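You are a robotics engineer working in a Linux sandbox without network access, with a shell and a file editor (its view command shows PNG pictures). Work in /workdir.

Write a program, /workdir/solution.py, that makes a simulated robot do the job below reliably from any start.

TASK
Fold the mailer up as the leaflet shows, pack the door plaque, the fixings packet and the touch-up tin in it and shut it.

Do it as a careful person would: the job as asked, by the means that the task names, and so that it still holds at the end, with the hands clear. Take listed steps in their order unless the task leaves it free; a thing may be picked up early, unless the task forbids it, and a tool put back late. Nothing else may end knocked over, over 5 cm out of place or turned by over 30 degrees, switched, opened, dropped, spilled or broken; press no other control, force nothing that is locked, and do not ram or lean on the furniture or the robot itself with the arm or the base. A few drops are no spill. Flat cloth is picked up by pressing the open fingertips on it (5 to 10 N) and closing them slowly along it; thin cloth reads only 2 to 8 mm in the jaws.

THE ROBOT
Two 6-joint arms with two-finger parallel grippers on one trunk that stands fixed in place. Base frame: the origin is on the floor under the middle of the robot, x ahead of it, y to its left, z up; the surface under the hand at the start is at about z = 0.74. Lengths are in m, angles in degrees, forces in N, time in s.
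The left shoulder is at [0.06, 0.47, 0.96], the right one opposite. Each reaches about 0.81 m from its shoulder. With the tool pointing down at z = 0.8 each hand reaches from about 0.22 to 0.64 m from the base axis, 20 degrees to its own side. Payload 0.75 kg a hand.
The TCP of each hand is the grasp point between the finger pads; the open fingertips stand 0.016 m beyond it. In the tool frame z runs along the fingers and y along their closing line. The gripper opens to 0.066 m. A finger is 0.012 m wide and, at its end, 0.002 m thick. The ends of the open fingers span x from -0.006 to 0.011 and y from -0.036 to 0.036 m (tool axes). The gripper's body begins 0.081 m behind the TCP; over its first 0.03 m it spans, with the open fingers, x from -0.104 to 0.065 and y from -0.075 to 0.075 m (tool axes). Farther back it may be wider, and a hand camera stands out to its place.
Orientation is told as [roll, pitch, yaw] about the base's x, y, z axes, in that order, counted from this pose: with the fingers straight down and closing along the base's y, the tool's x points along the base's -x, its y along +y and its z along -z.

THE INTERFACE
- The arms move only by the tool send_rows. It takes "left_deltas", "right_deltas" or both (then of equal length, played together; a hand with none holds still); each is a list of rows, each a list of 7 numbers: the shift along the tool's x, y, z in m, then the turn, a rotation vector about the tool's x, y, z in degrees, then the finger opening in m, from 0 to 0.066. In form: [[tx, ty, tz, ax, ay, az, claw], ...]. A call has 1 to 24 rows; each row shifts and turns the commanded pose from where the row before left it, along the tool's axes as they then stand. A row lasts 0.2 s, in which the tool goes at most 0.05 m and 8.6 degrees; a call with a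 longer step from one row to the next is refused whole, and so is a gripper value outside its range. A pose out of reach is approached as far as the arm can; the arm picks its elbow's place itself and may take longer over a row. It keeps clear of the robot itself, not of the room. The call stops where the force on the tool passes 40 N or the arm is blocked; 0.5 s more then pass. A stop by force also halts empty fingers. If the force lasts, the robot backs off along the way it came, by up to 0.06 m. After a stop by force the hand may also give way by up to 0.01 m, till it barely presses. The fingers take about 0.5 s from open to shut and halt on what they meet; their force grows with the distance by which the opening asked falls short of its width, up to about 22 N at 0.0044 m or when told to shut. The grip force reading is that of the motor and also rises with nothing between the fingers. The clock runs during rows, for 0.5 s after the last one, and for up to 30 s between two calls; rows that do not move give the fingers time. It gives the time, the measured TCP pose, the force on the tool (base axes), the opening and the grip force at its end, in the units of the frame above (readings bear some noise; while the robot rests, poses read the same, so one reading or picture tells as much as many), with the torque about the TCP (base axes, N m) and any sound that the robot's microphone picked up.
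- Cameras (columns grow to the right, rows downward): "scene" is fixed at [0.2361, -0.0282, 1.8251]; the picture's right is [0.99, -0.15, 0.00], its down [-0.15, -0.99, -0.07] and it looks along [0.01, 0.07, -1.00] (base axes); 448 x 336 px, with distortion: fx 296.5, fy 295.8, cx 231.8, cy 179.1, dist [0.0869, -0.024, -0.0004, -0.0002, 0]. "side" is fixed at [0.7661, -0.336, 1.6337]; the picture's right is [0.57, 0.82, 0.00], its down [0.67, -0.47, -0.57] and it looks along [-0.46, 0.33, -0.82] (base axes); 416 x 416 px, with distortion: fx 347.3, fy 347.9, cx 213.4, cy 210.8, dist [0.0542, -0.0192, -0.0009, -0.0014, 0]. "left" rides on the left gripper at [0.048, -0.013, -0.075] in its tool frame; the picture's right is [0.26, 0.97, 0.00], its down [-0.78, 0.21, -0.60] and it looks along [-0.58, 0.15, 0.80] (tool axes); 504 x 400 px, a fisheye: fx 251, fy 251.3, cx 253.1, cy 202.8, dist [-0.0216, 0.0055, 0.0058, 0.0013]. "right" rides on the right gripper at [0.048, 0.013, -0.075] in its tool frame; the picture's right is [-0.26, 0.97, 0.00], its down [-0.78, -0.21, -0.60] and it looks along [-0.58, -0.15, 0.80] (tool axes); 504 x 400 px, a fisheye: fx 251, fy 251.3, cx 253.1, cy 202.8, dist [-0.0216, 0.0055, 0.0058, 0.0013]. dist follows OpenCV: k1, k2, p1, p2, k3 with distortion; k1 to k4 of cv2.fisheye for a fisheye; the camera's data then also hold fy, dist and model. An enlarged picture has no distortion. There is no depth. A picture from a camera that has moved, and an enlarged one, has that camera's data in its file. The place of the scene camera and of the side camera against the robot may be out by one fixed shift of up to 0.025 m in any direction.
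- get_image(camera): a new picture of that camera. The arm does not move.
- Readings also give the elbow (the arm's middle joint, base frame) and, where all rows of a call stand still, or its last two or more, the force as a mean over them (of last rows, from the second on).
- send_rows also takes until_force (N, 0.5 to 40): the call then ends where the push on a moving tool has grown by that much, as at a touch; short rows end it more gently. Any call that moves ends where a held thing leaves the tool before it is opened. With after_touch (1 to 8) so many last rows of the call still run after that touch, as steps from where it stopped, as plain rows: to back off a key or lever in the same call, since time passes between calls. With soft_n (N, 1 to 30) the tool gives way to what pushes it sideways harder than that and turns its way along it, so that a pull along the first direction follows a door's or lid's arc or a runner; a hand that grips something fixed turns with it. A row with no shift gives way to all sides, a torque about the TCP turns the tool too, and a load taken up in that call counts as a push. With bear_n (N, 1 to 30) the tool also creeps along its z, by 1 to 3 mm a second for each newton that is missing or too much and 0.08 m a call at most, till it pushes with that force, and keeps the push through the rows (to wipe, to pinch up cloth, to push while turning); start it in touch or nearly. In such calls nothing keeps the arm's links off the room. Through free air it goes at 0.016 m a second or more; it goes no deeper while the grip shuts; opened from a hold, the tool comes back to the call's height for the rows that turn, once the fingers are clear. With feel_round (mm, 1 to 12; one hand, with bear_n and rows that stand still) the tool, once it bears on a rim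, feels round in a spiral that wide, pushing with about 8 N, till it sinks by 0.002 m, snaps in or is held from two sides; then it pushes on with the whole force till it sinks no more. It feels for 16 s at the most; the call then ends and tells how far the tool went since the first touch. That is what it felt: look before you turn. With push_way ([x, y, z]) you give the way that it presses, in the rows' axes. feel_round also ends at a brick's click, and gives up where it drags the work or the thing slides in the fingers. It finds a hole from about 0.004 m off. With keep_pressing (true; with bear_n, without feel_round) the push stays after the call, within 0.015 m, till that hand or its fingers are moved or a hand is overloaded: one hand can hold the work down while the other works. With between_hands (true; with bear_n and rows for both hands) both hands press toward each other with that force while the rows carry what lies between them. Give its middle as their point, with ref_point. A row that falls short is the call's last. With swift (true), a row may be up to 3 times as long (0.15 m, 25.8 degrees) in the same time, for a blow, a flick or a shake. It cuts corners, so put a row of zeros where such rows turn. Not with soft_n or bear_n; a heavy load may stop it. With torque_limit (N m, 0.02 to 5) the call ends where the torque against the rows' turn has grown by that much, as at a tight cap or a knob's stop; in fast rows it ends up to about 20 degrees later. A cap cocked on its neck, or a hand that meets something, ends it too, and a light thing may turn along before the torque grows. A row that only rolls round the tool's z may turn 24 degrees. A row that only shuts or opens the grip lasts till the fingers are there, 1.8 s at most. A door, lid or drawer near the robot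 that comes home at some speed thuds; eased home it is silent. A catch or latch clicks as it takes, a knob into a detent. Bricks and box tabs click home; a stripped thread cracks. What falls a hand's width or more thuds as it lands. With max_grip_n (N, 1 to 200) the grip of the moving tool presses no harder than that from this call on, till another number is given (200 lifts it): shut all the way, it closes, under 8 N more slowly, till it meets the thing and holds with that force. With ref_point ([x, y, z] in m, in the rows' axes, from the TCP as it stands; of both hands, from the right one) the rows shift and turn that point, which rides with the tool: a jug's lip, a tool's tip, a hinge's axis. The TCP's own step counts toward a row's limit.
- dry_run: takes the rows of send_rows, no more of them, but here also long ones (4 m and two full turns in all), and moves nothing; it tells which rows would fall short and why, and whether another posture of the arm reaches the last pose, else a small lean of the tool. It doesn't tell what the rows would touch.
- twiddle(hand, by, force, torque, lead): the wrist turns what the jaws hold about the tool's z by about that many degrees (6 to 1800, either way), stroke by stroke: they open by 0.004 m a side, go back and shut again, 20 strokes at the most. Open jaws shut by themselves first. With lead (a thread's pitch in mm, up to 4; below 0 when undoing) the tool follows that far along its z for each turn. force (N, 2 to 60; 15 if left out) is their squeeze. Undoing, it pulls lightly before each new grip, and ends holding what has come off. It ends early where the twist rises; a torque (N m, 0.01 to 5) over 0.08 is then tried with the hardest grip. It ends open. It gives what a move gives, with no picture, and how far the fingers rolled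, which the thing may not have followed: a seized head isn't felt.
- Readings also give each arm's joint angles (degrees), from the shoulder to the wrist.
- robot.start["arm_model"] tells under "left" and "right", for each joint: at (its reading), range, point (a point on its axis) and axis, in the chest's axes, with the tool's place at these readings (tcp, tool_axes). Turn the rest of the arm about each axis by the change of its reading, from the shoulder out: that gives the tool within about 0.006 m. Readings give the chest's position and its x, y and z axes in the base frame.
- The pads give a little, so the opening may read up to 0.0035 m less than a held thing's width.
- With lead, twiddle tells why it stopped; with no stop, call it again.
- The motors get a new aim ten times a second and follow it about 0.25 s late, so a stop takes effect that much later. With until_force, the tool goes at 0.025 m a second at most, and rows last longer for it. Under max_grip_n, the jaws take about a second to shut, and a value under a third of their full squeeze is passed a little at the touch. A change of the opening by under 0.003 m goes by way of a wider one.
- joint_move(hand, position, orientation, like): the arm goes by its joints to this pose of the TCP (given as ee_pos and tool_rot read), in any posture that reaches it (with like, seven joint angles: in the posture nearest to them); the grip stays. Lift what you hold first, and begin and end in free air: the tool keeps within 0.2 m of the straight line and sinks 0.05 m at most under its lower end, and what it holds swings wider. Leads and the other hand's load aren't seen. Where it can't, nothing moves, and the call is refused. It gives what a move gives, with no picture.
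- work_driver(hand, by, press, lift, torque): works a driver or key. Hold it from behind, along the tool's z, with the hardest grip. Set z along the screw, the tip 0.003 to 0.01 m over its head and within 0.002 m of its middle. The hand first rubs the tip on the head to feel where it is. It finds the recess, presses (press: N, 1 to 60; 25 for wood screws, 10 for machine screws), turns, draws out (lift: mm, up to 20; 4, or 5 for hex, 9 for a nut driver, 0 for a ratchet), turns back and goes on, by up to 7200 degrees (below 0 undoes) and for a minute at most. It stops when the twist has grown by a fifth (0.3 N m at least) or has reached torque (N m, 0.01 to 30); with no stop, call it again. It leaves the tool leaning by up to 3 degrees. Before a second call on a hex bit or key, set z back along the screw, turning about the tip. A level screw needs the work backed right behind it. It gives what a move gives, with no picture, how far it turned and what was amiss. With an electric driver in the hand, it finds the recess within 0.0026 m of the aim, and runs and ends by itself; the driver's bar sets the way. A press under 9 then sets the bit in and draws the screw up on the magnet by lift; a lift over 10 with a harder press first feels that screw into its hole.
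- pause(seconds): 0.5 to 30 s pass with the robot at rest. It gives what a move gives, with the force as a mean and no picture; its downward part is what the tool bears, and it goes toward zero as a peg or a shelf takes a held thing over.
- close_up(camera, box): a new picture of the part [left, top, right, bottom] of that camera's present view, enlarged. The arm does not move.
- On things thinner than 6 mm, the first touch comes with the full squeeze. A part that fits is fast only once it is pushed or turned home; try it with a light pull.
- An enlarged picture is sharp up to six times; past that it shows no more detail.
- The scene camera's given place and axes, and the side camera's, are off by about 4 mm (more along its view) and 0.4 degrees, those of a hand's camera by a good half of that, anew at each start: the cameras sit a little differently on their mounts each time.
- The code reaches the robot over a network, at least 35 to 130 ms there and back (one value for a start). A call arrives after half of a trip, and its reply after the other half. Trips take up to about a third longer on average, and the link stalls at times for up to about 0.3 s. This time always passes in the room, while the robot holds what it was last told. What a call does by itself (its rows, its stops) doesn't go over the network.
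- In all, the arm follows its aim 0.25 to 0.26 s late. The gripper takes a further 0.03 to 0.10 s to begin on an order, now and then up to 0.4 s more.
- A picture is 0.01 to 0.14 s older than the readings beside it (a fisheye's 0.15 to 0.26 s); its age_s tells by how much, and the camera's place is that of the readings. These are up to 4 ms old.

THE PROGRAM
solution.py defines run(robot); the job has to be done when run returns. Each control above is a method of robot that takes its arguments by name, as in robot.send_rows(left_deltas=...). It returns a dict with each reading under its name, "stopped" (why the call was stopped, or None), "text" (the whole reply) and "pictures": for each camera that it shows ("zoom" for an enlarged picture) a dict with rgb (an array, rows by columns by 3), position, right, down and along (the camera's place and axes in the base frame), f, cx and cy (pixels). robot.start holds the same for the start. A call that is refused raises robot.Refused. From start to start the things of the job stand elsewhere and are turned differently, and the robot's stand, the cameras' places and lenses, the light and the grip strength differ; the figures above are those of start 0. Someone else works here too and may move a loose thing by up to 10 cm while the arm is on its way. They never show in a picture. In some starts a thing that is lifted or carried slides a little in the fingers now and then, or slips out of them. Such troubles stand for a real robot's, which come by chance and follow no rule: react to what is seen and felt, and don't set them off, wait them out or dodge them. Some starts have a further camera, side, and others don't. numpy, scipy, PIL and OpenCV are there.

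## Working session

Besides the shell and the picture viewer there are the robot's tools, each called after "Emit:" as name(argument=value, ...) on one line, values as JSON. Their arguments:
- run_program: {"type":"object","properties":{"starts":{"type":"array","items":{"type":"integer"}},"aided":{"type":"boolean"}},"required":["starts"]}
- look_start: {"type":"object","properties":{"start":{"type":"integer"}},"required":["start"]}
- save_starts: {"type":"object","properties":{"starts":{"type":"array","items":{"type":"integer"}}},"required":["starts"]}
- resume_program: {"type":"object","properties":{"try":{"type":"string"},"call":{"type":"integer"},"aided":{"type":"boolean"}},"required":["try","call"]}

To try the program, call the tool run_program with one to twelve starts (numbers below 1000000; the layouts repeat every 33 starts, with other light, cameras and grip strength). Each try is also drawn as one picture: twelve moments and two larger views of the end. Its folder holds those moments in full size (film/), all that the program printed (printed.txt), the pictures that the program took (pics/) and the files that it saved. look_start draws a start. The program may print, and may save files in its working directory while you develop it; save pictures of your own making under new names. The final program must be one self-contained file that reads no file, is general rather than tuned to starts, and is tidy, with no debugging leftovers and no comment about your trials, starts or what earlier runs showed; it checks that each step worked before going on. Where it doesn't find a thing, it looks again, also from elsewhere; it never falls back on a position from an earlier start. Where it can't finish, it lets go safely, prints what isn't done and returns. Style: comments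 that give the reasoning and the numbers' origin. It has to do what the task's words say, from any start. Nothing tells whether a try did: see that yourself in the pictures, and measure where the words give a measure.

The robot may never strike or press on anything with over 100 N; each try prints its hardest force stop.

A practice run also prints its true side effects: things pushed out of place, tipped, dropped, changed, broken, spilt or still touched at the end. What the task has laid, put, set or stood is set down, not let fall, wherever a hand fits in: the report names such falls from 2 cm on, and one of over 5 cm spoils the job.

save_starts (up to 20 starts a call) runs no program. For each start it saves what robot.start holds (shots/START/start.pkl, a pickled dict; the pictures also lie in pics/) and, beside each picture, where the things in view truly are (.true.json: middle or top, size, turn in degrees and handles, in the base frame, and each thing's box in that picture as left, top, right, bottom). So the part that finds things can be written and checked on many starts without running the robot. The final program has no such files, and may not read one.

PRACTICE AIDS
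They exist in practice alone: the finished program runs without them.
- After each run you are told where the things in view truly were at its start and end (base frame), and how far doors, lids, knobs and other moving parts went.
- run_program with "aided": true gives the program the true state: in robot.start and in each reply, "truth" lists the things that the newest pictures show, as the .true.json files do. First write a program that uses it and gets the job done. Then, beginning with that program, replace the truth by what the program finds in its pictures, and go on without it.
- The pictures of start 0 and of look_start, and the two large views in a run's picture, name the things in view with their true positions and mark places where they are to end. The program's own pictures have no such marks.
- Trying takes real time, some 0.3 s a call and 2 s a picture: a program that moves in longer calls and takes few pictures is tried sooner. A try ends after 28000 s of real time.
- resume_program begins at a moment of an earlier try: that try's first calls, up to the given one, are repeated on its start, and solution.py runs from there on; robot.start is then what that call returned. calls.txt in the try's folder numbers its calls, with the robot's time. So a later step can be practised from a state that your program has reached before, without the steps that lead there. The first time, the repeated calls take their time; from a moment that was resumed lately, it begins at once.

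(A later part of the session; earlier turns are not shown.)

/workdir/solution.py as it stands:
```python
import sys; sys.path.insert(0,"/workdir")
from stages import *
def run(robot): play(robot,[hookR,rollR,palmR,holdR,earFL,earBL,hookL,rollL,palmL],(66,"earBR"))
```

```bash
cd /workdir; cat stages.py
```

```text
from har import *
u=unit([.348,.937,0]); E=np.array([112,205.9,0])
def place(s): goto(s,Box(.30,-.025,np.radians(-110)))
def P(s,th,d,l=15,N=0,up=0,z=None,t=-1):
    Q=RX(th); p=Q@(E+u*d-[0,54,-t])+[0,54,1.5]
    if z is not None: p[2]=z
    return s.box.pose(p,tilt(l,69.6),-u,.04,-1,-N*Q@u+up*Q[:,2])
def H1(s,h,F=0): return s.box.pose((54,38,h),tilt(30,215),[-.6,.8,0],F=(0,0,-F))
def hold1(s):
    B=s.B
    B.move(left=[H1(s,60),H1(s,30)],right=[P(s,0,8,5,z=60),P(s,0,8,5,z=30)],free=True); see(s)
    B.move(left=[H1(s,12)],right=[P(s,0,8,5,z=12)],free=True); B.settle('left','right'); B.move(left=[H1(s,6),H1(s,6,14),None],step=.003); st(s,'held',force=True); s.h=H1(s,6,14); fix(s)
K=('back','lid','wingR','earBR','front')
def back1(s):
    B=s.B; p=lambda tag:st(s,tag,K,f=(None,-1)); N,l=12,5
    B.move(right=[P(s,0,5,l,z=4),P(s,0,4,l,z=0),P(s,0,4,l,z=0,up=-3),None,P(s,0,-1,l,z=0,N=N,up=-2),None,P(s,0,-1,l,z=0,N=N,up=-6),None],step=.004); p('dig')
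    B.move(right=[P(s,t,-1,l+t/2,N=N,up=1+t/20) for t in(0,3,6,9,12,15,18,21,24,27)]+[None]*5); p('up')
    B.move(right=[P(s,t,-1,l+t/2,N=N*t/27) for t in(22,17,12,8)]+[P(s,7,8,10)]); p('let go')
def back2(s):
    B=s.B; p=lambda tag:st(s,tag,K,f=(None,-1))
    B.move(right=[P(s,0,10,35,z=8),P(s,0,6,35,z=1),P(s,0,6,35,z=1,up=-3),None,P(s,0,-7,35,z=1,up=-2,N=2),None],step=.006); p('under')
    A=lambda t,most=0:P(s,t,-7,38,t=-3,up=torque(t,most,.4)/.145)
    B.move(right=[A(t) for t in range(4,31,4)]); p(30)
    B.move(right=[A(t) for t in range(34,71,4)]+[None]*10); p(70)
    B.move(right=[A(t,70) for t in range(66,33,-4)]+[P(s,33,25,38,t=-8)]); p('rest')
    B.move(left=[H1(s,6),H1(s,60),s.box.pose((-110,0,90),tilt(15,180),[-1,0,0])],right=[P(s,40,50,30),s.box.pose((170,100,150),tilt(15,0),[-1,0,0]),s.box.pose((110,0,90),tilt(15,0),[-1,0,0])]); fix(s)
def out(s): goto(s,Box(.43,-.03,np.radians(-118)))
def H2(s,h,F=0): return s.box.pose((42,-40,h),*ori(42,272,55),F=(0,0,-F))
def FK(s,th,X=76,r=58,t=-1.5,load=0,m=45,g=None,off=None,k=.48,alpha=None):
    al,o,G=[np.interp(th,[15,28,40,50,65,85,100,120,140],v) for v in([26,28,30,31,31,30,29,28,26],[25,20,10,3,-5,-14,-20,-26,-33],[.036]*5+[.042,.046,.044,.033])]
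    return notch(s.box,th,X,r,alpha or al,o if off is None else off,G if g is None else g,t,m,.3*(th>60),k,load=load)
def H3(s,h,F=0): return s.box.pose((-25,-88,h),*ori(33,285,90),F=(0,0,-F))
def lift0(s):
    B=s.B; p=lambda tag:st(s,tag,K,f=(None,1)); r0=angs(s)['back']; A=lambda *a,**k:FK(s,*a,**k); ex(s)
    B.move(left=[H3(s,60),H3(s,30)],right=[A(r0,150,85,40),A(r0,125,80,-6)],free=True); see(s)
    B.move(left=[H3(s,14)],right=[A(r0,112,76,-9)],free=True); B.settle('left','right'); B.move(left=[H3(s,7),H3(s,7,14),None],step=.003); fix(s); p('held')
    B.move(right=[A(r0,76,57,-9),None],step=.008); p('in'); ex(s,'back','earBR','wingR')
    def L(ph,t=-1.5):
        q=A(ph+28+ph/10,t=t,g=.036); a=np.radians(ph); return (q[0]+s.box.R@[0,.108*(np.cos(a)-1),.108*np.sin(a)],*q[1:3])
    B.move(right=[L(0,-4)]+[L(a) for a in range(5,41,5)]); p(40); ex(s,*s.skip,nose=85,front=85,back=36)
    B.move(right=[L(a) for a in range(45,86,5)]+[None]*8); p(85); shot(s,(0,-40,80),90); ex(s,*s.skip,nose=50,front=50,back=30)
    B.move(right=[L(a) for a in range(80,49,-5)]); p(50); ex(s,*s.skip,'front','floor')
    B.move(left=[H3(s,7),H3(s,30),s.box.pose((-25,-140,90),*ori(33,285,90))],step=.015); p('off'); ex(s,*s.skip[:3],nose=0,front=44)
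    B.move(right=[L(a) for a in range(45,-1,-5)]+[L(0,-8)]); see(s); p('down'); fix(s)
def back3(s):
    B=s.B; p=lambda tag:st(s,tag,K,f=(None,1)); r0=angs(s)['back']; A=lambda *a,**k:FK(s,*a,**k)
    B.move(left=[H2(s,100),H2(s,60),H2(s,30)],right=[A(r0,t=-9)],free=True); ex(s,*s.skip,front=33)
    B.move(left=[H2(s,14)],free=True); B.move(left=[H2(s,7),H2(s,7,14),None],step=.003); see(s); fix(s); p('held'); ex(s,'back','earBR','wingR',back=70,lid=0)
    B.move(right=[A(t,t=np.interp(t,[r0,50],[-9,-1.5]),load=1) for t in np.linspace(r0,70,10)[1:]]); p(70); ex(s,'back','earBR','wingR',back=122,lid=-5)
    B.move(right=[A(t,load=1) for t in np.linspace(75,122,9)]); p(122); ex(s,'back','earBR','wingR',back=140,lid=-20)
    B.move(right=[A(t,load=1.1) for t in(127,132,137,141,144,146)]+[None]*12); p(146); shot(s,(0,-20,60),80); ex(s,'back','earBR','wingR',back=76,lid=0)
    B.move(right=[A(t,m=140,load=1) for t in np.linspace(135,80,10)]+[A(78,t=-16,g=.04),A(78,160,105,t=-16,g=.04)])
    B.move(left=[H2(s,7),H2(s,40),s.box.pose((-20,-110,90),*ori(33,272,88))]); see(s); p('rest'); fix(s)
def grip0(s):
    B=s.B; h,X='left',-50; mv=lambda W,**k:B.move(**{h:W},**k); A=lambda *a,**k:G(s,*a,X=X,h=h,**k); th=angs(s)['front']; p=lambda tag:st(s,tag,KF,f=(0,0),force=True); ex(s)
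    def O(th,r,g,t=1.5,back=0):
        q=FR(s,th,r,34,GMU,g=.003,X=X,t=t-3); return (q[0]+q[1]@[0,SG[h]*(g-.003)/2,-back],q[1],g)
    mv([O(th,36,.03,5,.06),O(th,36,.03,5,.04)],free=True); ex(s,'front'); p('before')
    mv([O(th,36,.03,4),None],step=.012); p('round')
    mv([O(th,36,.018),O(th+6,35,.012),O(50,34,.008),O(55,33,.004),A(56,0,lead=0,mu=GMU),None,None]); p('pinched'); print(B.arm[h].opening)
    mv([A(t,d,mu=m) for t,d,m in((63,4,0),(70,6,5),(78,8,12),(86,12,20),(86,16,25))]+[None]); ex(s,'front',front=86); see(s); p('upright'); s.hold=(h,X); fix(s)
def carry(s,to):
    h,X=s.hold; b=s.box; W=[G(s,84,3,X=X,h=h)]; n=int(max(np.linalg.norm(to.o-b.o)/.01,abs(to.yaw-b.yaw)/.05))+1
    for t in np.arange(1,n+1)/n: s.box=Box(*(b.o+(to.o-b.o)*t)[:2],b.yaw+(to.yaw-b.yaw)*t); W.append(G(s,84,2,X=X,h=h))
    s.B.move(**{h:W+[G(s,86,16,X=X,h=h),None]}); see(s); st(s,'carried'); fix(s)
def turn1(s): carry(s,Box(.42,-.03,np.radians(-94)))
GMU=-5
def FR(s,th,r,l,mu=15,g=.066,N=0,up=0,z=None,t=-1.5,X=-25,h='left'):
    Q=rot([np.radians(l),0,0])@rot([0,SG[h]*np.radians(mu),0]); p=arc((X,-54),(0,-1),th,r,t)
    if z is not None: p[2]=z
    a=np.radians(th); return s.box.pose(p,Q@[0,0,-1],Q@[0,-SG[h],0],g,SG[h],np.array([0,N*np.cos(a)+up*np.sin(a),up*np.cos(a)-N*np.sin(a)]))
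KF=('front','back','lid','earFL','earFR','outerL')
def tilt1(s):
    B=s.B; p=lambda tag:st(s,tag,KF,f=(-1,1)); A=lambda *a,**k:FK(s,*a,alpha=45,**k)
    ex(s,'back','lid','earBR','wingR',back=86)
    B.move(right=[A(86,72,52,g=g,off=o) for g,o in((.036,-8),(.028,-4),(.02,-2),(.012,-2),(.004,-2))]+[(*A(86,72,52,g=.003,off=-2)[:2],0),None,None]); p('pinched'); print(B.arm['right'].opening)
    B.move(left=[FR(s,0,80,22,z=100),FR(s,0,75,20,z=40)],right=[None,(*A(64,72,52,g=.003,off=0)[:2],0)]); see(s); p('tilted')
    ex(s,'back','lid','earBR','wingR','front')
    B.move(left=[FR(s,0,72,18,z=8),FR(s,0,47,25,z=6),None],step=.012); p('under')
    B.move(right=[A(73,72,52,g=.003,off=-2),A(73,72,52,t=-12,g=.024,off=-2),None,A(73,140,95,t=-12,g=.024,off=-2)],step=.015); see(s); p('let go')
def H4(s,h,F=0): return s.box.pose((-22+.8*max(h-14,0),-28,h),*ori(43,12,15),F=(0,0,-F))
def front2(s):
    B=s.B; p=lambda tag:st(s,tag,KF,f=(-1,0),force=True); ex(s,'front',back=75)
    B.move(right=[s.box.pose((175,60,120),*ori(45,10,60)),s.box.pose((110,-20,120),*ori(40,-5,0)),H4(s,70),H4(s,28)],free=True); see(s); p('above')
    B.move(right=[H4(s,7),H4(s,7,12),None],step=.006); p('held'); ex(s,'front',back=83,front=55)
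    def C(t,r,l,g=.066,load=1): f=load*torque(t,0,.48)/.065; return FR(s,t,r,l,g=g,up=f,N=.3*f,t=-4*(t<50)-1.5)
    B.move(left=[C(t,48,l) for t,l in((15,26),(22,27),(30,28),(38,28),(46,28),(52,28),(58,27))]+[C(60,r,26) for r in(42,36,30)]); p('raised')
    B.move(left=[C(60,30,27,g) for g in(.056,.046,.036,.026,.016,.006)]+[(*C(60,30,27,.003)[:2],0),None,None]); p('pinched'); print(B.arm['left'].opening)
    B.move(right=[H4(s,7),H4(s,70),s.box.pose((150,-20,110),*ori(40,-5,0))]); p('off'); ex(s,'front',front=90)
    B.move(left=[G(s,t,d) for t,d in((63,2),(70,3),(78,6),(86,10),(86,16))]+[None]); see(s); p('upright')
def G(s,th,down=8,X=-25,h='left',lead=4,g=None,r=33,mu=None,lift=0):
    mu=25 if mu is None else mu
    p=FR(s,th,r,90-th-lead,mu,g=g or .003,X=X,h=h,t=-(g or .003)*500); d=s.box.R@[0,108-np.sqrt(108**2-lift**2),lift]/1000
    return (p[0]+d,p[1],g or 0,np.array([0,0,-down]))
def EAR(s,h,sy,th,e1,r,e3,g,F=(0,0)):
    """inner finger's tip in the wall's frame (e1 from the ear's hinge)"""
    sx=SG[h]; a=np.radians(th); E1=np.array([sx,0,0.]); E2=np.array([0,sy*np.cos(a),np.sin(a)]); E3=np.array([0,-sy*np.sin(a),np.cos(a)])
    al,o=np.radians([29,-5] if sy>0 else [40,-9]); ax=(E1*np.cos(al)+E2*np.sin(al))*np.cos(o)-E3*np.sin(o); f=sx*sy
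    return s.box.pose(np.array([sx*89.9,sy*54,1.5])+e1*E1+r*E2+e3*E3,-ax,f*E3,g,f,F[0]*E1+F[1]*E3)
def ear(s,h,sy,th,end=156):
    B=s.B; n='ear'+'FB'[sy>0]+h[0].upper(); w=('front','back')[sy>0]; fs=[None,None]; fs[h=='right']=SG[h]*sy
    p=lambda tag:st(s,tag,(n,w,'lid','wing'+n[-1]),f=(0,fs[1]) if h=='right' else (fs[0],0)); rho,r=39,30; mv=lambda W,**k:B.move(**{h:W},**k)
    def C(ph,load=1,g=None):
        a=np.radians(ph); f=load*torque(ph,0,.16)/.039*np.interp(ph,[100,130],[1,0]); rho=np.interp(ph,[100,140],[39,28]); e1=rho*np.cos(a)+1.5*np.sin(a); e3=rho*np.sin(a)-1.5*np.cos(a)
        return EAR(s,h,sy,th,e1,r,e3,g or np.interp(ph,[100,135],[.056,(e3+2)/1000]),F=(-f*np.sin(a),f*np.cos(a)))
    ex(s); mv([EAR(s,h,sy,th,95,70,-10,.04),EAR(s,h,sy,th,70,45,-26,.04)],free=True); mv([EAR(s,h,sy,th,rho+3,r,-24,.04)],free=True); p('behind'); ex(s,n)
    for b in(0,60): mv([C(a) for a in range(b+10,b+61,10)]); p(b+60)
    mv([C(a) for a in(130,140,150,end)]+[None]*2); p('shut'); print(B.arm[h].opening)
    B.take(B.robot.pause(seconds=2)); p('held')
    mv([C(a,0) for a in(150,135,120,105,90)]+[EAR(s,h,sy,th,35,r+15,rho,.05),EAR(s,h,sy,th,80,75,20,.05)]); ex(s,**{n:90}); see(s); p('rest')
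def earFR(s): fix(s); s.B.travel(right=[s.box.pose((200,0,150),*ori(30,10,90),.04),PARK(s,'right')]); ear(s,'right',-1,85)
def earBR(s): fix(s); ear(s,'right',1,87)
def earFL(s): fix(s); ear(s,'left',-1,85)
def earBL(s): fix(s); ear(s,'left',1,77)
def PARK(s,h): return s.box.pose((SG[h]*175,-40,110),*ori(40,90-SG[h]*95,0),.04)
def ungrip(s,h,X):
    B=s.B; ex(s,'front'); mv=lambda W,**k:B.move(**{h:W},**k); A=lambda *a,**k:G(s,*a,X=X,h=h,**k)
    mv([A(80,6),A(70,0,lead=2),A(55,0,lead=0),A(55,0,lead=0,g=.03),None,A(55,0,lead=0,g=.03,r=85),PARK(s,h)]); ex(s,front=52); see(s); fix(s); st(s,'let go')
def grip(s,h,X):
    B=s.B; mv=lambda W,**k:B.move(**{h:W},**k); A=lambda *a,**k:G(s,*a,X=X,h=h,**k); th=56
    mv([A(th,0,lead=0,g=.046,r=110),A(th,0,lead=0,g=.046,r=80)],free=True); ex(s,'front'); mv([A(th,0,lead=0,g=.046),None,A(th,0,lead=0),None,None,None],step=.015); st(s,'pinched')
    mv([A(t,d) for t,d in((63,2),(70,3),(78,6),(86,10),(86,16))]+[None]); ex(s,front=86); see(s); st(s,'upright',force=True); fix(s); s.hold=(h,X)
def swap1(s): fix(s); s.B.move(right=[PARK(s,'right')]); ungrip(s,'left',-14); grip(s,'right',58)
def chain(o,t,i,c):
    """point on the outside of the inner wall, c from its hinge; direction along it; force that holds the chain so"""
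    a=np.radians(np.cumsum([o,t,i])); D=np.stack([np.cos(a),np.sin(a)],1); H=np.array([93.3,1.5]); I=H+65*D[0]+6.9*D[1]; p=I+c*D[2]+1.5*np.array([D[2,1],-D[2,0]])
    arm=lambda v:[-v[1]/1000,v[0]/1000]
    F=np.linalg.lstsq([arm(p-H),arm(p-I)],[torque(o,0,.29),torque(i,0,.27)],rcond=.15)[0]
    return p,D[2],F
def SW(s,h,tip,lean,g,F=(0,0),Y=-28,fwd=0):
    """leading (inner) finger"""
    sx=SG[h]; Q=rot([0,sx*np.radians(lean),0])@rot([np.radians(fwd),0,0])
    return s.box.pose((sx*tip[0],Y,tip[1]),Q@[0,0,-1],Q@[-1,0,0],g,sx,(sx*F[0],0,F[1]))
def side1(s,h):
    B=s.B; n=h[0].upper(); o,X=s.hold; keys=('outer'+n,'top'+n,'inner'+n,'earF'+n,'earB'+n,'back','front'); fs=(SG[h],0) if h=='left' else (0,SG[h]); p=lambda tag:st(s,tag,keys,f=fs)
    A=lambda *a,**k:G(s,*a,X=X,h=o,**k); skip=('front','outer'+n,'top'+n,'inner'+n); ex(s,*skip)
    B.move(**{o:[A(84,3),A(76,0,lift=15),A(66,0,lift=45),None],h:[SW(s,h,(230,110),40,0),SW(s,h,(245,50),44,0),SW(s,h,(243,8),46,0),None]},free=True); see(s); p('lifted'); shot(s,(SG[h]*120,0,30),80)
    B.move(**{h:[SW(s,h,(220,5),46,0),None]},step=.008); p('under')
    def C(o_,ti,lean,g=0,load=1,c=33,**k):
        Phi=o_+ti; e,d,F=chain(o_,ti/2,ti/2,65); fl=np.radians(90-(lean-26))
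        if Phi<np.degrees(fl): tip=e-(65-c)*np.array([np.cos(fl),np.sin(fl)])-[1,0]
        else: tip,d,F=chain(o_,ti/2,ti/2,c)
        return SW(s,h,tip,lean,g,load*F,**k)
    B.move(**{o:[A(76,0,lift=20),A(84,4),A(88,16),None],h:[SW(s,h,(218,7),46,0),C(14,8,46),None,None]}); p('lowered')
    mv=lambda W,**k:B.move(**{h:W},**k)
    mv([C(22,10,46),C(30,14,46),C(38,18,46),C(46,24,46)]); p('70')
    mv([C(54,30,46,.01),C(62,38,46,.025),C(69,46,45,.04,Y=-26),C(75,55,42,.05,fwd=4,Y=-24)]); p('130')
    mv([C(81,65,38,.052,fwd=8,Y=-22),C(86,76,32,.052,fwd=10,Y=-20),C(90,90,28,.05,fwd=12,Y=-20),None]); p('180'); shot(s,(SG[h]*80,0,50),60); snap(s)
    def E(ti,c,lean,over=0):
        tip,d,F=chain(90,ti/2,ti/2,c); return SW(s,h,tip,lean,(95.3-tip[0])/np.cos(np.radians(lean))/1000-over,(0,min(F[1],0)),Y=-20,fwd=12)
    mv([E(105,35,22),E(120,37,16),E(135,39,10),None]); p('225')
    mv([E(147,41,6),E(158,42,3),E(168,42,0),None]); p('258'); shot(s,(SG[h]*80,0,50),60); snap(s)
    mv([E(175,42,0),(*E(180,42,0)[:2],0),None,None,None]); p('270'); print(B.arm[h].opening)
    mv([E(180,42,0,-.0),(*E(180,42,0)[:2],.035),None,SW(s,h,(72,90),5,.035,Y=-20,fwd=12),SW(s,h,(160,110),25,.035,Y=-30,fwd=12)]); see(s); p('free'); shot(s,(SG[h]*80,0,50),60)
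def sideL(s): fix(s); side1(s,'left')
def sideR(s): fix(s); side1(s,'right')

def front1(s):
    B=s.B; p=lambda tag:st(s,tag,KF,f=(-1,0),force=True); ex(s,'back','earBR','wingR',back=77,front=0); X=-45; fix(s); A=lambda *a,**k:FK(s,*a,**k)
    def D(th,d,l,g=.04,N=0,**k):
        q=FR(s,th,64.7+d,l,mu=18,g=g,X=X,N=N,**k); return (*q[:3],q[3]+s.box.R@[N*.2,0,0])
    B.move(right=[A(78,160,105,t=-16,g=.04)],left=[H2(s,7),H2(s,40)]); ex(s,back=77)
    B.move(left=[s.box.pose((-20,-110,90),*ori(25,262,70)),D(0,8,5,z=60),D(0,8,5,z=30)],right=[s.box.pose((175,40,120),*ori(45,10,50)),s.box.pose((120,-28,100),*ori(43,12,15)),H4(s,60),H4(s,28)],free=True); see(s); fix(s); p('above')
    B.move(left=[D(0,8,5,z=12)],right=[H4(s,14)],free=True); B.settle('left','right'); B.move(right=[H4(s,7),H4(s,7,14),None],step=.003); p('held'); ex(s,'front',back=77); N=12
    B.move(left=[D(0,5,5,z=4),D(0,4,5,z=0),D(0,4,5,z=0,up=-3),None,D(0,-1,5,z=0,N=N,up=-2),None,D(0,-1,5,z=0,N=N,up=-6),None],step=.004); p('dig')
    f=lambda t:torque(t,0,.48)/.065
    B.move(left=[D(t,-1,5+t/2,N=N,up=1+f(t),t=-1) for t in(0,3,6,9,12,15)]+[None]); p(15); ex(s,'front',back=77,front=55)
    B.move(left=[D(t,-1,l,N=n,up=f(t),t=-3) for t,l,n in((20,15,9),(25,17,7),(30,19,5),(36,21,3),(42,22,2),(48,23,1),(54,24,0),(60,24,0))]+[None]); p(60)
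    B.move(left=[FR(s,62,r,24,mu=18,g=.03,X=X,up=f(60)*.5,N=f(60)*.0,t=-3) for r in(54,44,34)]); p('down')
    B.move(left=[FR(s,62,33,24,mu=18,g=g,X=X,up=f(60)) for g in(.02,.01)]+[G(s,62,0,X=X,lead=3,mu=18),None,None]); p('pinched'); print(B.arm['left'].opening)
    B.move(right=[H4(s,7),H4(s,30),H4(s,80),s.box.pose((170,-30,110),*ori(43,12,15))]); p('off'); ex(s,'front',front=86)
    B.move(left=[G(s,t,d,X=X,mu=17) for t,d in((67,3),(73,5),(80,8),(86,12),(86,16))]+[None]); see(s); p('upright'); s.hold=('left',X); fix(s)

HVO=[42,269,89]
def HV(s,h,F=0,Y=-29): return s.box.pose((38,Y,h),*ori(*HVO),F=(0,0,-F))
def lift1(s):
    B=s.B; p=lambda tag:st(s,tag,K,f=(0,1)); r0=angs(s)['back']; A=lambda *a,**k:FK(s,*a,**k); ex(s); top=85
    B.move(left=[H3(s,60),H3(s,30)],right=[A(r0,150,85,40),A(r0,125,80,-6)],free=True); see(s)
    B.move(left=[H3(s,14)],right=[A(r0,112,76,-9)],free=True); B.settle('left','right'); B.move(left=[H3(s,7),H3(s,7,14),None],step=.003); fix(s); p('held')
    B.move(right=[A(r0,76,57,-9),None],step=.008); p('in'); ex(s,'back','earBR','wingR')
    def L(ph,th=None,g=.036,shut=False,**k):
        q=A(ph+28+ph/10 if th is None else th,g=g,**k); a=np.radians(ph); return (q[0]+s.box.R@[0,.108*(np.cos(a)-1),.108*np.sin(a)],q[1],0 if shut else g)
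    B.move(right=[L(0,t=-4)]+[L(a) for a in range(5,41,5)]); p(40); ex(s,*s.skip,nose=top,front=top,back=36)
    B.move(right=[L(a) for a in range(45,top+1,5)]+[None]*8); p(top); ex(s,*s.skip,nose=50,front=50,back=30)
    B.move(right=[L(a) for a in range(top-5,49,-5)]); p(50)
    B.move(right=[L(50,g=g,off=o,X=x) for g,o,x in((.028,-8,74),(.02,-4,72),(.012,-2,72),(.004,-2,72))]+[L(50,g=.003,off=-2,X=72,shut=True),None,None]); p('pinched'); print(B.arm['right'].opening); ex(s,*s.skip,'front','floor')
    B.move(left=[H3(s,7),H3(s,30),s.box.pose((-25,-140,90),*ori(33,285,90))],step=.015); p('off'); ex(s,*s.skip[:3],nose=0,front=44,back=60)
    B.move(right=[L(a,64+a*.37,g=.003,off=-2,X=72,alpha=35,shut=True) for a in range(45,-1,-5)]+[None]); see(s); p('down'); fix(s); ex(s,*s.skip,front=38)
    B.move(left=[HV(s,110),HV(s,60),HV(s,30)],free=True); B.move(left=[HV(s,14)],free=True); B.move(left=[HV(s,7),HV(s,7,16),None],step=.003); see(s); p('held'); fix(s)
def back4(s):
    B=s.B; p=lambda tag:st(s,tag,K,f=(0,1)); A=lambda *a,**k:FK(s,*a,**k); ex(s,'back','earBR','wingR',back=70,lid=0,front=38)
    B.move(right=[A(64,g=.02,off=-2,load=1),A(66,load=1),A(70,load=1)]); p(70); ex(s,*s.skip,back=122,lid=-10)
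    B.move(right=[A(t,load=1) for t in np.linspace(75,122,9)]); p(122); ex(s,*s.skip,back=140,lid=-30)
    B.move(right=[A(t,load=1.15) for t in(127,132,137,141,144,146)]+[None]*12); p(146); shot(s,(0,-20,60),80); ex(s,*s.skip,back=76,lid=0)
    B.move(right=[A(t,m=140,load=1) for t in np.linspace(135,80,10)]+[A(78,t=-16,g=.04),A(78,160,105,t=-16,g=.04)])
    B.move(left=[HV(s,7),HV(s,60),HV(s,100,0,-80)]); see(s); p('rest'); fix(s)

def back5(s):
    B=s.B; p=lambda tag:st(s,tag,K,f=(0,1)); A=lambda *a,**k:FK(s,*a,**k); ex(s,'back','earBR','wingR',back=70,lid=0,front=38)
    B.move(right=[A(64,g=.02,off=-2,load=1),A(66,load=1),A(70,load=1)]); p(70); ex(s,*s.skip,back=122,lid=-10)
    B.move(right=[A(t,load=1) for t in np.linspace(75,122,9)]); p(122); ex(s,*s.skip,back=140,lid=-30)
    B.move(right=[A(t,load=1.15) for t in(127,132,137,141,144,146)]+[None]*2); p(146)
    B.take(B.robot.pause(seconds=20)); see(s); p('held'); ex(s,*s.skip,back=76,lid=0)
    B.move(right=[A(t,m=140,load=1) for t in np.linspace(135,86,9)]+[A(84,t=-16,g=.04)])
    B.move(left=[HV(s,7),HV(s,60),s.box.pose((-30,-130,100),*ori(36,275,90))]); see(s); p('rest'); fix(s)
def lidup(s):
    B=s.B; p=lambda tag:st(s,tag,K,f=(0,1)); a=angs(s); w0,l0=a['back'],a['lid']; ex(s,'back','earBR','wingR','lid')
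    def D(w,l,g,off=-2,X=72,c=20):
        q=FK(s,w+l,X,c,t=-max(g,.003)*500,g=max(g,.003),off=off,alpha=30); return (q[0]+s.box.R@RX(w)@[0,.065,0],q[1],g)
    B.move(right=[D(w0,l0,.036,-5),D(w0+2,l0+2,.02),D(w0+3,l0+3,.008),D(w0+4,l0+4,0),None,None]); p('pinched'); print(B.arm['right'].opening)
    B.move(right=[D(w,l,0) for w,l in zip(np.linspace(w0+4,94,6),np.linspace(l0+4,32,6))]+[None]*10); p('bent')
    B.move(right=[D(w,l,0) for w,l in((90,26),(86,21),(84,18))]+[D(82,17,.036),None,None,D(82,17,.036,X=170,c=50)]); see(s); p('rest'); fix(s)

def unfork(s): s.B.move(right=[FK(s,84,160,105,t=-16,g=.04)]); see(s); st(s,'unforked'); fix(s)



def skeys(h): n=h[0].upper(); return ('outer'+n,'top'+n,'inner'+n,'earF'+n,'earB'+n,'back','front')
def sp(s,h): return lambda tag:st(s,tag,skeys(h),f=(-1,None) if h=='left' else (None,1),force=True)
def SC(s,h,o_,ti,lean,g=0,load=1,c=33,**k):
    Phi=o_+ti; e,d,F=chain(o_,ti/2,ti/2,65); fl=np.radians(90-(lean-26))
    if Phi<np.degrees(fl): tip=e-(65-c)*np.array([np.cos(fl),np.sin(fl)])-[1,0]
    else: tip,d,F=chain(o_,ti/2,ti/2,c)
    return SW(s,h,tip,lean,g,load*F,**k)
def SE(s,h,ti,c,lean,Y=-20,fwd=12):
    tip,d,F=chain(90,ti/2,ti/2,c); return SW(s,h,tip,lean,(95.3-tip[0])/np.cos(np.radians(lean))/1000,(0,min(F[1],0)),Y=Y,fwd=fwd)
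def SP(s,h,g,down=0,z=26,Y=0,fwd=20,lean=0):
    q=SW(s,h,(90.6-max(g,.009)*500,z),lean,max(g,.009),(0,-down),Y=Y,fwd=fwd); return (q[0],q[1],g,q[3])
def rolled(s,h,q,deg):
    """pose q turned with the box about the bottom edge on side h"""
    o=s.box.p(SG[h]*95,0,0); Q=rot(s.box.R[:,1]*np.radians(SG[h]*deg)); return (o+Q@(q[0]-o),Q@q[1],*q[2:])
def hook(s,h,up,down):
    fix(s); B=s.B; n=h[0].upper(); o=HANDS[h=='left']; p=sp(s,h); ex(s,'front','outer'+n,'top'+n,'inner'+n)
    B.move(**{o:up,h:[SW(s,h,(230,110),40,0),SW(s,h,(245,50),44,0),SW(s,h,(243,8),46,0),None]},free=True); see(s); p('lifted'); shot(s,(SG[h]*120,0,30),80)
    B.move(**{h:[SW(s,h,(220,5),46,0),None]},step=.008); p('under')
    B.move(**{o:down,h:[SW(s,h,(218,7),46,0),SC(s,h,14,8,46),None,None]}); see(s); p('lowered'); fix(s)
def hookR(s):
    fix(s); A=lambda *a,**k:G(s,*a,X=-50,**k)
    hook(s,'right',[A(84,3),A(64,0,lift=12),A(54,0,lift=44),None],[A(64,0,lift=14),A(80,3),A(86,16),None])
def hookL(s):
    fix(s); A=lambda deg,d:rolled(s,'right',SP(s,'right',0,d),deg)
    hook(s,'left',[A(0,4),A(8,2),A(14,2),None],[A(7,2),A(0,4),A(0,14),None])
def roll(s,h):
    B=s.B; p=sp(s,h); C=lambda *a,**k:SC(s,h,*a,**k); E=lambda *a,**k:SE(s,h,*a,**k); P=lambda *a,**k:SP(s,h,*a,**k); n=h[0].upper()
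    mv=lambda W,**k:B.move(**{h:W},**k)
    mv([C(22,10,46),C(30,14,46),C(38,18,46),C(46,24,46),C(54,30,46,.01),C(62,38,46,.025),C(69,46,45,.04,Y=-26),C(75,55,42,.05,fwd=4,Y=-24)]); p('130')
    mv([C(81,65,38,.052,fwd=8,Y=-22),C(86,76,32,.052,fwd=10,Y=-20),C(90,90,28,.05,fwd=12,Y=-20),E(105,35,22),E(120,37,16),E(135,39,10),None]); p('225')
    mv([E(147,39,6),E(158,38,3),E(168,36,0),P(.014,z=34,Y=-15,fwd=14),None]); see(s); p('258'); fix(s); ex(s,'outer'+n,'top'+n,'inner'+n,'earF'+n,'earB'+n,**{'outer'+n:90,'top'+n:70,'inner'+n:110})
def palm(s,h):
    B=s.B; p=sp(s,h); P=lambda *a,**k:SP(s,h,*a,**k); mv=lambda W,**k:B.move(**{h:W},**k); f=43
    mv([P(.014,z=40,Y=36,fwd=28),P(.014,z=40,Y=38,fwd=f),P(.011,z=26,Y=38,fwd=f),None]); p('ready')
    for z,d in((16,6),(16,14),(16,18),(16,22),(16,25),(16,28)):
        ok=mv([P(.0105,d,z=z,Y=39,fwd=f),None,None]); p((z,d))
        if not ok or 'click' in B.reply['text']: break
def rollR(s): roll(s,'right')
def rollL(s): roll(s,'left')
def palmR(s): palm(s,'right')
def palmL(s): palm(s,'left')
def holdR(s):
    B=s.B; P=lambda *a,**k:SP(s,'right',*a,**k); A=lambda *a,**k:G(s,*a,X=-50,**k); see(s); fix(s)
    B.move(right=[P(.02,z=30,Y=36,fwd=43),P(.02,z=30,Y=20,fwd=30),P(.02),None,P(0),None,None,P(0,14)]); ex(s,*s.skip,'front',front=88,back=83)
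    B.move(left=[A(88,4),A(88,0,lead=0,g=.03),None,A(88,0,lead=0,g=.03,r=85),PARK(s,'left')]); see(s); st(s,'let go'); fix(s)
def earFL(s): fix(s); ear(s,'left',-1,85)
def earBL(s): fix(s); ear(s,'left',1,85)
```

```bash
cd /workdir; cat dev.py har.py tools/sol.sh
```

```text
import sys,time,pickle,os
from core import *
from vis2 import *
from vis import fit_cam
from lib0 import truth, zoom
np.set_printoptions(precision=2,suppress=True,linewidth=200)
SHORT={'front wall':'front','back wall':'back','lid':'lid','tuck flap':'tuck'}
for s,n in(('left','L'),('right','R')):
    for a,b in(('outer wall','outer'),('wall top','top'),('inner wall','inner'),('back ear','earB'),('front ear','earF'),('lid wing','wing')): SHORT[f'{s} {a}']=b+n
def tang(r): return {SHORT[n[7:]]:t['now'] for n,t in truth(r).items() if 'now' in t}
class Box:
    def __init__(s,x,y,yaw): s.set(x,y,yaw)
    def set(s,x,y,yaw): s.o=np.array([x,y,TABLE]); s.yaw=yaw; s.R=rot([0,0,yaw])
    def p(s,*v): return s.o+s.R@np.array(v,float)/1000
    def inv(s,p): return s.R.T@(p-s.o)*1000
    def pose(s,tip,z,y,g=0,finger=0,F=(0,0,0)):
        R=s.R@frame(z,y); return (s.p(*tip)-R@(TIP+[0,finger*g/2,0]),R,g,s.R@np.array(F,float))
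    def tip(s,a,finger=0):
        p,R=a.pose; return s.inv(p+R@(TIP+[0,finger*a.opening/2,0])).round(1)
def tbox(r):
    m=truth(r)['mailer']; return Box(*m['centre'][:2],np.radians(m['yaw']))
def tilt(deg,az):
    """tool axis leaning so that the hand lies toward azimuth az (box frame)"""
    a,z=np.radians(deg),np.radians(az); return np.array([-np.sin(a)*np.cos(z),-np.sin(a)*np.sin(z),-np.cos(a)])
def calibrate(B,box):
    views={h:[] for h in HANDS}; pics={h:[] for h in HANDS}
    for (x,y,z,lean,az,yaw) in((150,40,170,0,0,0),(150,110,120,15,0,-35),(190,60,90,35,0,-85),(130,-10,130,25,-40,-60),(120,150,110,20,60,10),(130,60,80,15,0,30)):
        W={}
        for h,s in(('left',-1),('right',1)):
            zz=tilt(lean,az)*[s,1,1]; yy=np.array([-np.cos(np.radians(yaw)),s*np.sin(np.radians(yaw)),0])
            W[h]=[box.pose((s*x,y,z),zz,yy,MAX_OPEN),None]
        B.move(free=True,**W)
        for h in HANDS:
            a=B.arm[h]; ct=a.in_tool(B.robot.get_image(camera=h)['pictures'][h]); pics[h].append(ct)
            c=a.camera(ct); p=a.pose[0]; f=fit_cam(c,box.p(0,0,T),box.R,p)
            if f and f['n']>80: views[h].append((a.q.copy(),ct,f['cam'],p,sqrt_info(np.linalg.inv(f['cov'])/.5**2,np.r_[[.002]*3,[.0005]*3])))
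    for h in HANDS:
        a=B.arm[h]; c=dict(pics[h][0],rgb=np.max([p['rgb'] for p in pics[h]],0)); x,H,q=fit_mount(c,a.opening)
        a.th,r=fit_arm(a,views[h],(x,sqrt_info(H/.4**2,np.r_[[.0005]*3,[.0003]*3])),box.o,box.R)
        print(h,'mount q',q,'res',r,'th',np.degrees(a.th[:6]),a.th[6:9]*1e3,np.degrees(a.th[9:14]),a.th[14:]*1e3)
    return views
def begin(robot):
    B=Body(robot); box=tbox(robot.start)
    B.move(free=True,step=.04,**{h:[(np.array([.33,s*.25,1.0]),R_DOWN,None)] for h,s in(('left',1),('right',-1))})
    key='/workdir/cache/th_%d.pkl'%int(1e4*abs(robot.start['left_ee_pos'][0])+1e7*abs(robot.start['right_ee_pos'][1]))
    if os.path.exists(key):
        for h,th in pickle.load(open(key,'rb')).items(): B.arm[h].th=th
    else:
        calibrate(B,box); pickle.dump({h:B.arm[h].th for h in HANDS},open(key.split('/')[-1],'wb'))
    return B,box
def rep(B,box,tag='',f=(0,0)):
    r=B.reply; m=truth(r).get('mailer'); L,R=B.arm['left'],B.arm['right']
    mm='' if not m else f"M{box.inv(np.array(m['centre'])).round(0)} {m['yaw']} t{m['tilt']}"
    print(tag,r['time'],'L',box.tip(L,f[0]),(box.R.T@L.force).round(0),'R',box.tip(R,f[1]),(box.R.T@R.force).round(0),mm,' '.join(f'{k}={v:.0f}' for k,v in sorted(tang(r).items()) if abs(v)>.9))
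def arc(H,u,th,r,t=0):
    """point of a flap with hinge point H, flat direction u (box frame): th degrees up, r along it, t off its mid-plane (inner side +)"""
    a=np.radians(th); u=np.array([*u,0.]); z=np.array([0,0,1.])
    return np.array([*H,1.5])+r*(u*np.cos(a)+z*np.sin(a))+t*(z*np.cos(a)-u*np.sin(a))
SG={'left':-1,'right':1}
def mir(v,s): return np.array(v,float)*[s,1,1]
def drag(B,box,to,X=125,dz=-6):
    P=lambda b,z:{h:[b.pose((s*X,0,z),mir(tilt(15,-20),s),[-1,0,0])] for h,s in SG.items()}
    B.move(**P(box,60),free=True); B.move(**P(box,12),free=True); B.move(**P(box,dz),step=.005); rep(B,box,'press')
    n=int(max(np.linalg.norm(to.o-box.o),abs(to.yaw-box.yaw)*.125)/.008)+1
    W=[P(Box(*(box.o+(to.o-box.o)*t)[:2],box.yaw+(to.yaw-box.yaw)*t),dz) for t in np.arange(1,n+1)/n]
    B.move(**{h:[w[h][0] for w in W] for h in SG}); rep(B,to,'dragged')
    B.move(**P(to,12),step=.006); rep(B,to,'up'); B.move(**P(to,60),free=True)
    return tbox(B.reply)
LOG=[]
_take=Body.take
def take(s,r):
    _take(s,r)
    for h,a in s.arm.items():
        qc=a.ik(*a.aim,a.q,a.fk); J=a.fk(a.q)[2]
        if qc is not None: LOG.append((h,r['time'],a.q.copy(),qc,a.goal_q.copy(),a.side.copy(),J.T@np.r_[r[h+'_torque'],r[h+'_wrist_force']]))
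    pickle.dump(LOG,open('log.pkl','wb'))
    return r
Body.take=take
def tipzoom(robot,a,finger,half=45,cache={}):
    h=a.name
    if h not in cache: cache[h]=Arm(h,robot.start).in_tool(robot.start['pictures'][h])
    c=nudged(cache[h],a.th[11:],cache[h]['position']); return zoom(robot,h,c,TIP+[0,finger*a.opening/2,0],half)
def seezoom(robot,a,P,half=45,cache={}):
    h=a.name
    if h not in cache: cache[h]=Arm(h,robot.start).in_tool(robot.start['pictures'][h])
    return zoom(robot,h,a.camera(cache[h]),P,half)
"""development harness: stages with checkpoints"""
from dev import *
import glob
Body.take=_take=sys.modules['dev']._take
class Counted:
    def __init__(s,robot,n=0): s.__dict__.update(r=robot,n=n,start=robot.start,Refused=robot.Refused)
    def __getattr__(s,k):
        f=getattr(s.r,k)
        def g(**a):
            s.n+=1; return f(**a)
        return g
class S: pass
def save(s,name):
    B=s.B; rb=B.robot; rp=B.reply; B.robot=None; B.reply={k:v for k,v in rp.items() if k!='pictures'}
    pickle.dump((s,rb.n,rb.start),open(f'ck_{name}.pkl','wb')); B.robot=rb; B.reply=rp; print(f'== {name} call {rb.n}')
def play(robot,stages,resume=None):
    if resume:
        s,n,st=pickle.load(open(glob.glob('/workdir/runs/%03d_*/ck_%s.pkl'%resume)[0],'rb')); s.B.robot=Counted(robot,n); s.B.robot.start=st
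        d=max(np.abs(np.array(robot.start[h+'_ee_pos'])-s.B.reply[h+'_ee_pos']).max() for h in HANDS)
        if d>.001: print('RESUME MISMATCH',d)
    else:
        s=S(); s.B,s.box=begin(Counted(robot))
    for f in stages:
        f(s); save(s,f.__name__)
def see(s,*cams):
    T={}
    for c in cams or('scene','side'):
        if c in s.B.robot.start['pictures']: r=s.B.robot.get_image(camera=c); T.update({t['name']:t for t in r['truth']})
    s.B.reply=dict(s.B.reply,truth=list(T.values())); LAST.update(tang(s.B.reply))
def shot(s,P=(0,0,30),half=60,cam='side'):
    r=zoom(s.B.robot,cam,s.B.robot.start['pictures'][cam],s.box.p(*P),half); return r
def ints(v): return str(np.round(v).astype(int).tolist()).replace(' ','')
def st(s,tag,keys=None,f=(0,0),force=False):
    B,box=s.B,s.box; r=B.reply; m=truth(r).get('mailer'); t=tang(r); o=f'{tag} {r["time"]:.0f}s'
    for h,k in zip(HANDS,f):
        if k is not None: o+=f' {h[0].upper()}'+ints(box.tip(B.arm[h],k))+('F'+ints(box.R.T@B.arm[h].force) if force else '')
    if m: o+=' M'+str(box.inv(np.array(m['centre'])).round().astype(int).tolist()).replace(' ','')+f"{m['yaw']-np.degrees(box.yaw):+.0f} t{m['tilt']}"
    print(o,' '.join(f'{k}={v:g}' for k,v in sorted(t.items()) if (k in keys if keys else abs(v)>.9)))
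def drag(s,to,X=110,Y=40,F=5.5,lean=15,az=0):
    B,box=s.B,s.box
    P=lambda b,z,f=0,v=(0,0):{h:[b.pose((g*X,np.clip(Y-g*X*np.tan((box.yaw+to.yaw+np.pi)/2),-38,40),z),mir(tilt(lean,az),g),[-1,0,0],F=(0,0,-f))] for h,g in SG.items()}
    B.move(**P(box,60),free=True); B.move(**P(box,12),free=True)
    B.move(**{h:P(box,3)[h]+P(box,3,F)[h] for h in SG},step=.005)
    n=int(max(np.linalg.norm(to.o-box.o),abs(to.yaw-box.yaw)*X/1000)/.006)+1
    W=[P(Box(*(box.o+(to.o-box.o)*t)[:2],box.yaw+(to.yaw-box.yaw)*t),3,F) for t in np.arange(1,n+1)/n]
    B.move(**{h:[w[h][0] for w in W]+[None] for h in SG}); s.box=to; st(s,'dragged',force=True)
    B.move(**{h:P(to,3)[h]+P(to,12)[h]+P(to,60)[h] for h in SG},step=.015)
    s.box=tbox(B.reply)
LOC=pickle.load(open('/workdir/cache/loc.pkl','rb')); LAST={}
def tbox(r):
    T=truth(r); LAST.update(tang(r)); F=fold(LAST); A,W=[],[]
    if 'mailer' in T: A.append([0,0]); W.append(T['mailer']['centre'][:2])
    now=tang(r)
    for n,t in T.items():
        if 'now' not in t: continue
        k=SHORT[n[7:]]; j=k; ok=True
        while PANELS[j]['parent']: ok&=j in now; j=PANELS[j]['parent']
        if ok:
            for p,w in zip(LOC[k],(t['centre'],t['pivot'])): A.append((F[k][:3,:3]@p+F[k][:3,3])[:2]); W.append(w[:2])
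    A=np.array(A)/1000; W=np.array(W); a,w=A-A.mean(0),W-W.mean(0)
    yaw=np.arctan2(np.sum(a[:,0]*w[:,1]-a[:,1]*w[:,0]),np.sum(a*w)) if len(A)>3 else np.radians(T['mailer']['yaw'])
    return Box(*(W.mean(0)-rot([0,0,yaw])[:2,:2]@A.mean(0)),yaw)
def fix(s): s.box=tbox(s.B.reply); return s.box
def torque(th,most,k):
    """hinge moment at th degrees for a hinge that has been bent to `most` before"""
    most=max(most,th,5); return max(0,k*np.radians(th-.58*(most-5)))
def RX(d): return rot([np.radians(d),0,0])
def notch(box,th,X,r,alpha,off,g,t=-1.5,most=0,T=0,k=1.0,load=1):
    """lower finger under the back wall's right corner"""
    Q=RX(th); a,o=np.radians([alpha,off]); ax=Q@np.array([np.cos(a)*np.cos(o),np.sin(a)*np.cos(o),np.sin(o)])
    f=load*torque(th,most,k)/(r/1000)
    return box.pose(Q@[X,r,t]+[0,54,1.5],-ax,-Q[:,2],g,1,Q@[0,-T*f,f])
def ori(lean,az,roll):
    z=tilt(lean,az); a=np.radians(az); y0=np.array([np.sin(a),-np.cos(a),0]); return z,rot(z*np.radians(roll))@y0
def goto(s,to,tol=.008):
    for i in range(3):
        if np.linalg.norm(to.o-s.box.o)<tol and abs(to.yaw-s.box.yaw)<.045: break
        drag(s,Box(*(to.o+.07*(to.o-s.box.o))[:2],to.yaw+.2*(to.yaw-s.box.yaw)),Y=40 if max(to.o[0],s.box.o[0])<.34 else 0)
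    print('at',s.box.o.round(3).tolist(),round(np.degrees(s.box.yaw),1))
def ex(s,*skip,**ang):
    s.ang=dict(getattr(s,'ang',{}),**ang); s.skip=skip
def snap(s): pass
def angs(s): return dict(LAST,**tang(s.B.reply))
#!/bin/bash
# usage: sol.sh "a,b,c" [run ck]
R=""; [ -n "$2" ] && R=",($2,\"$3\")"
printf 'import sys; sys.path.insert(0,"/workdir")\nfrom stages import *\ndef run(robot): play(robot,[%s]%s)\n' "$1" "$R" > /workdir/solution.py
cd /workdir && python3 -c "import solution"
```

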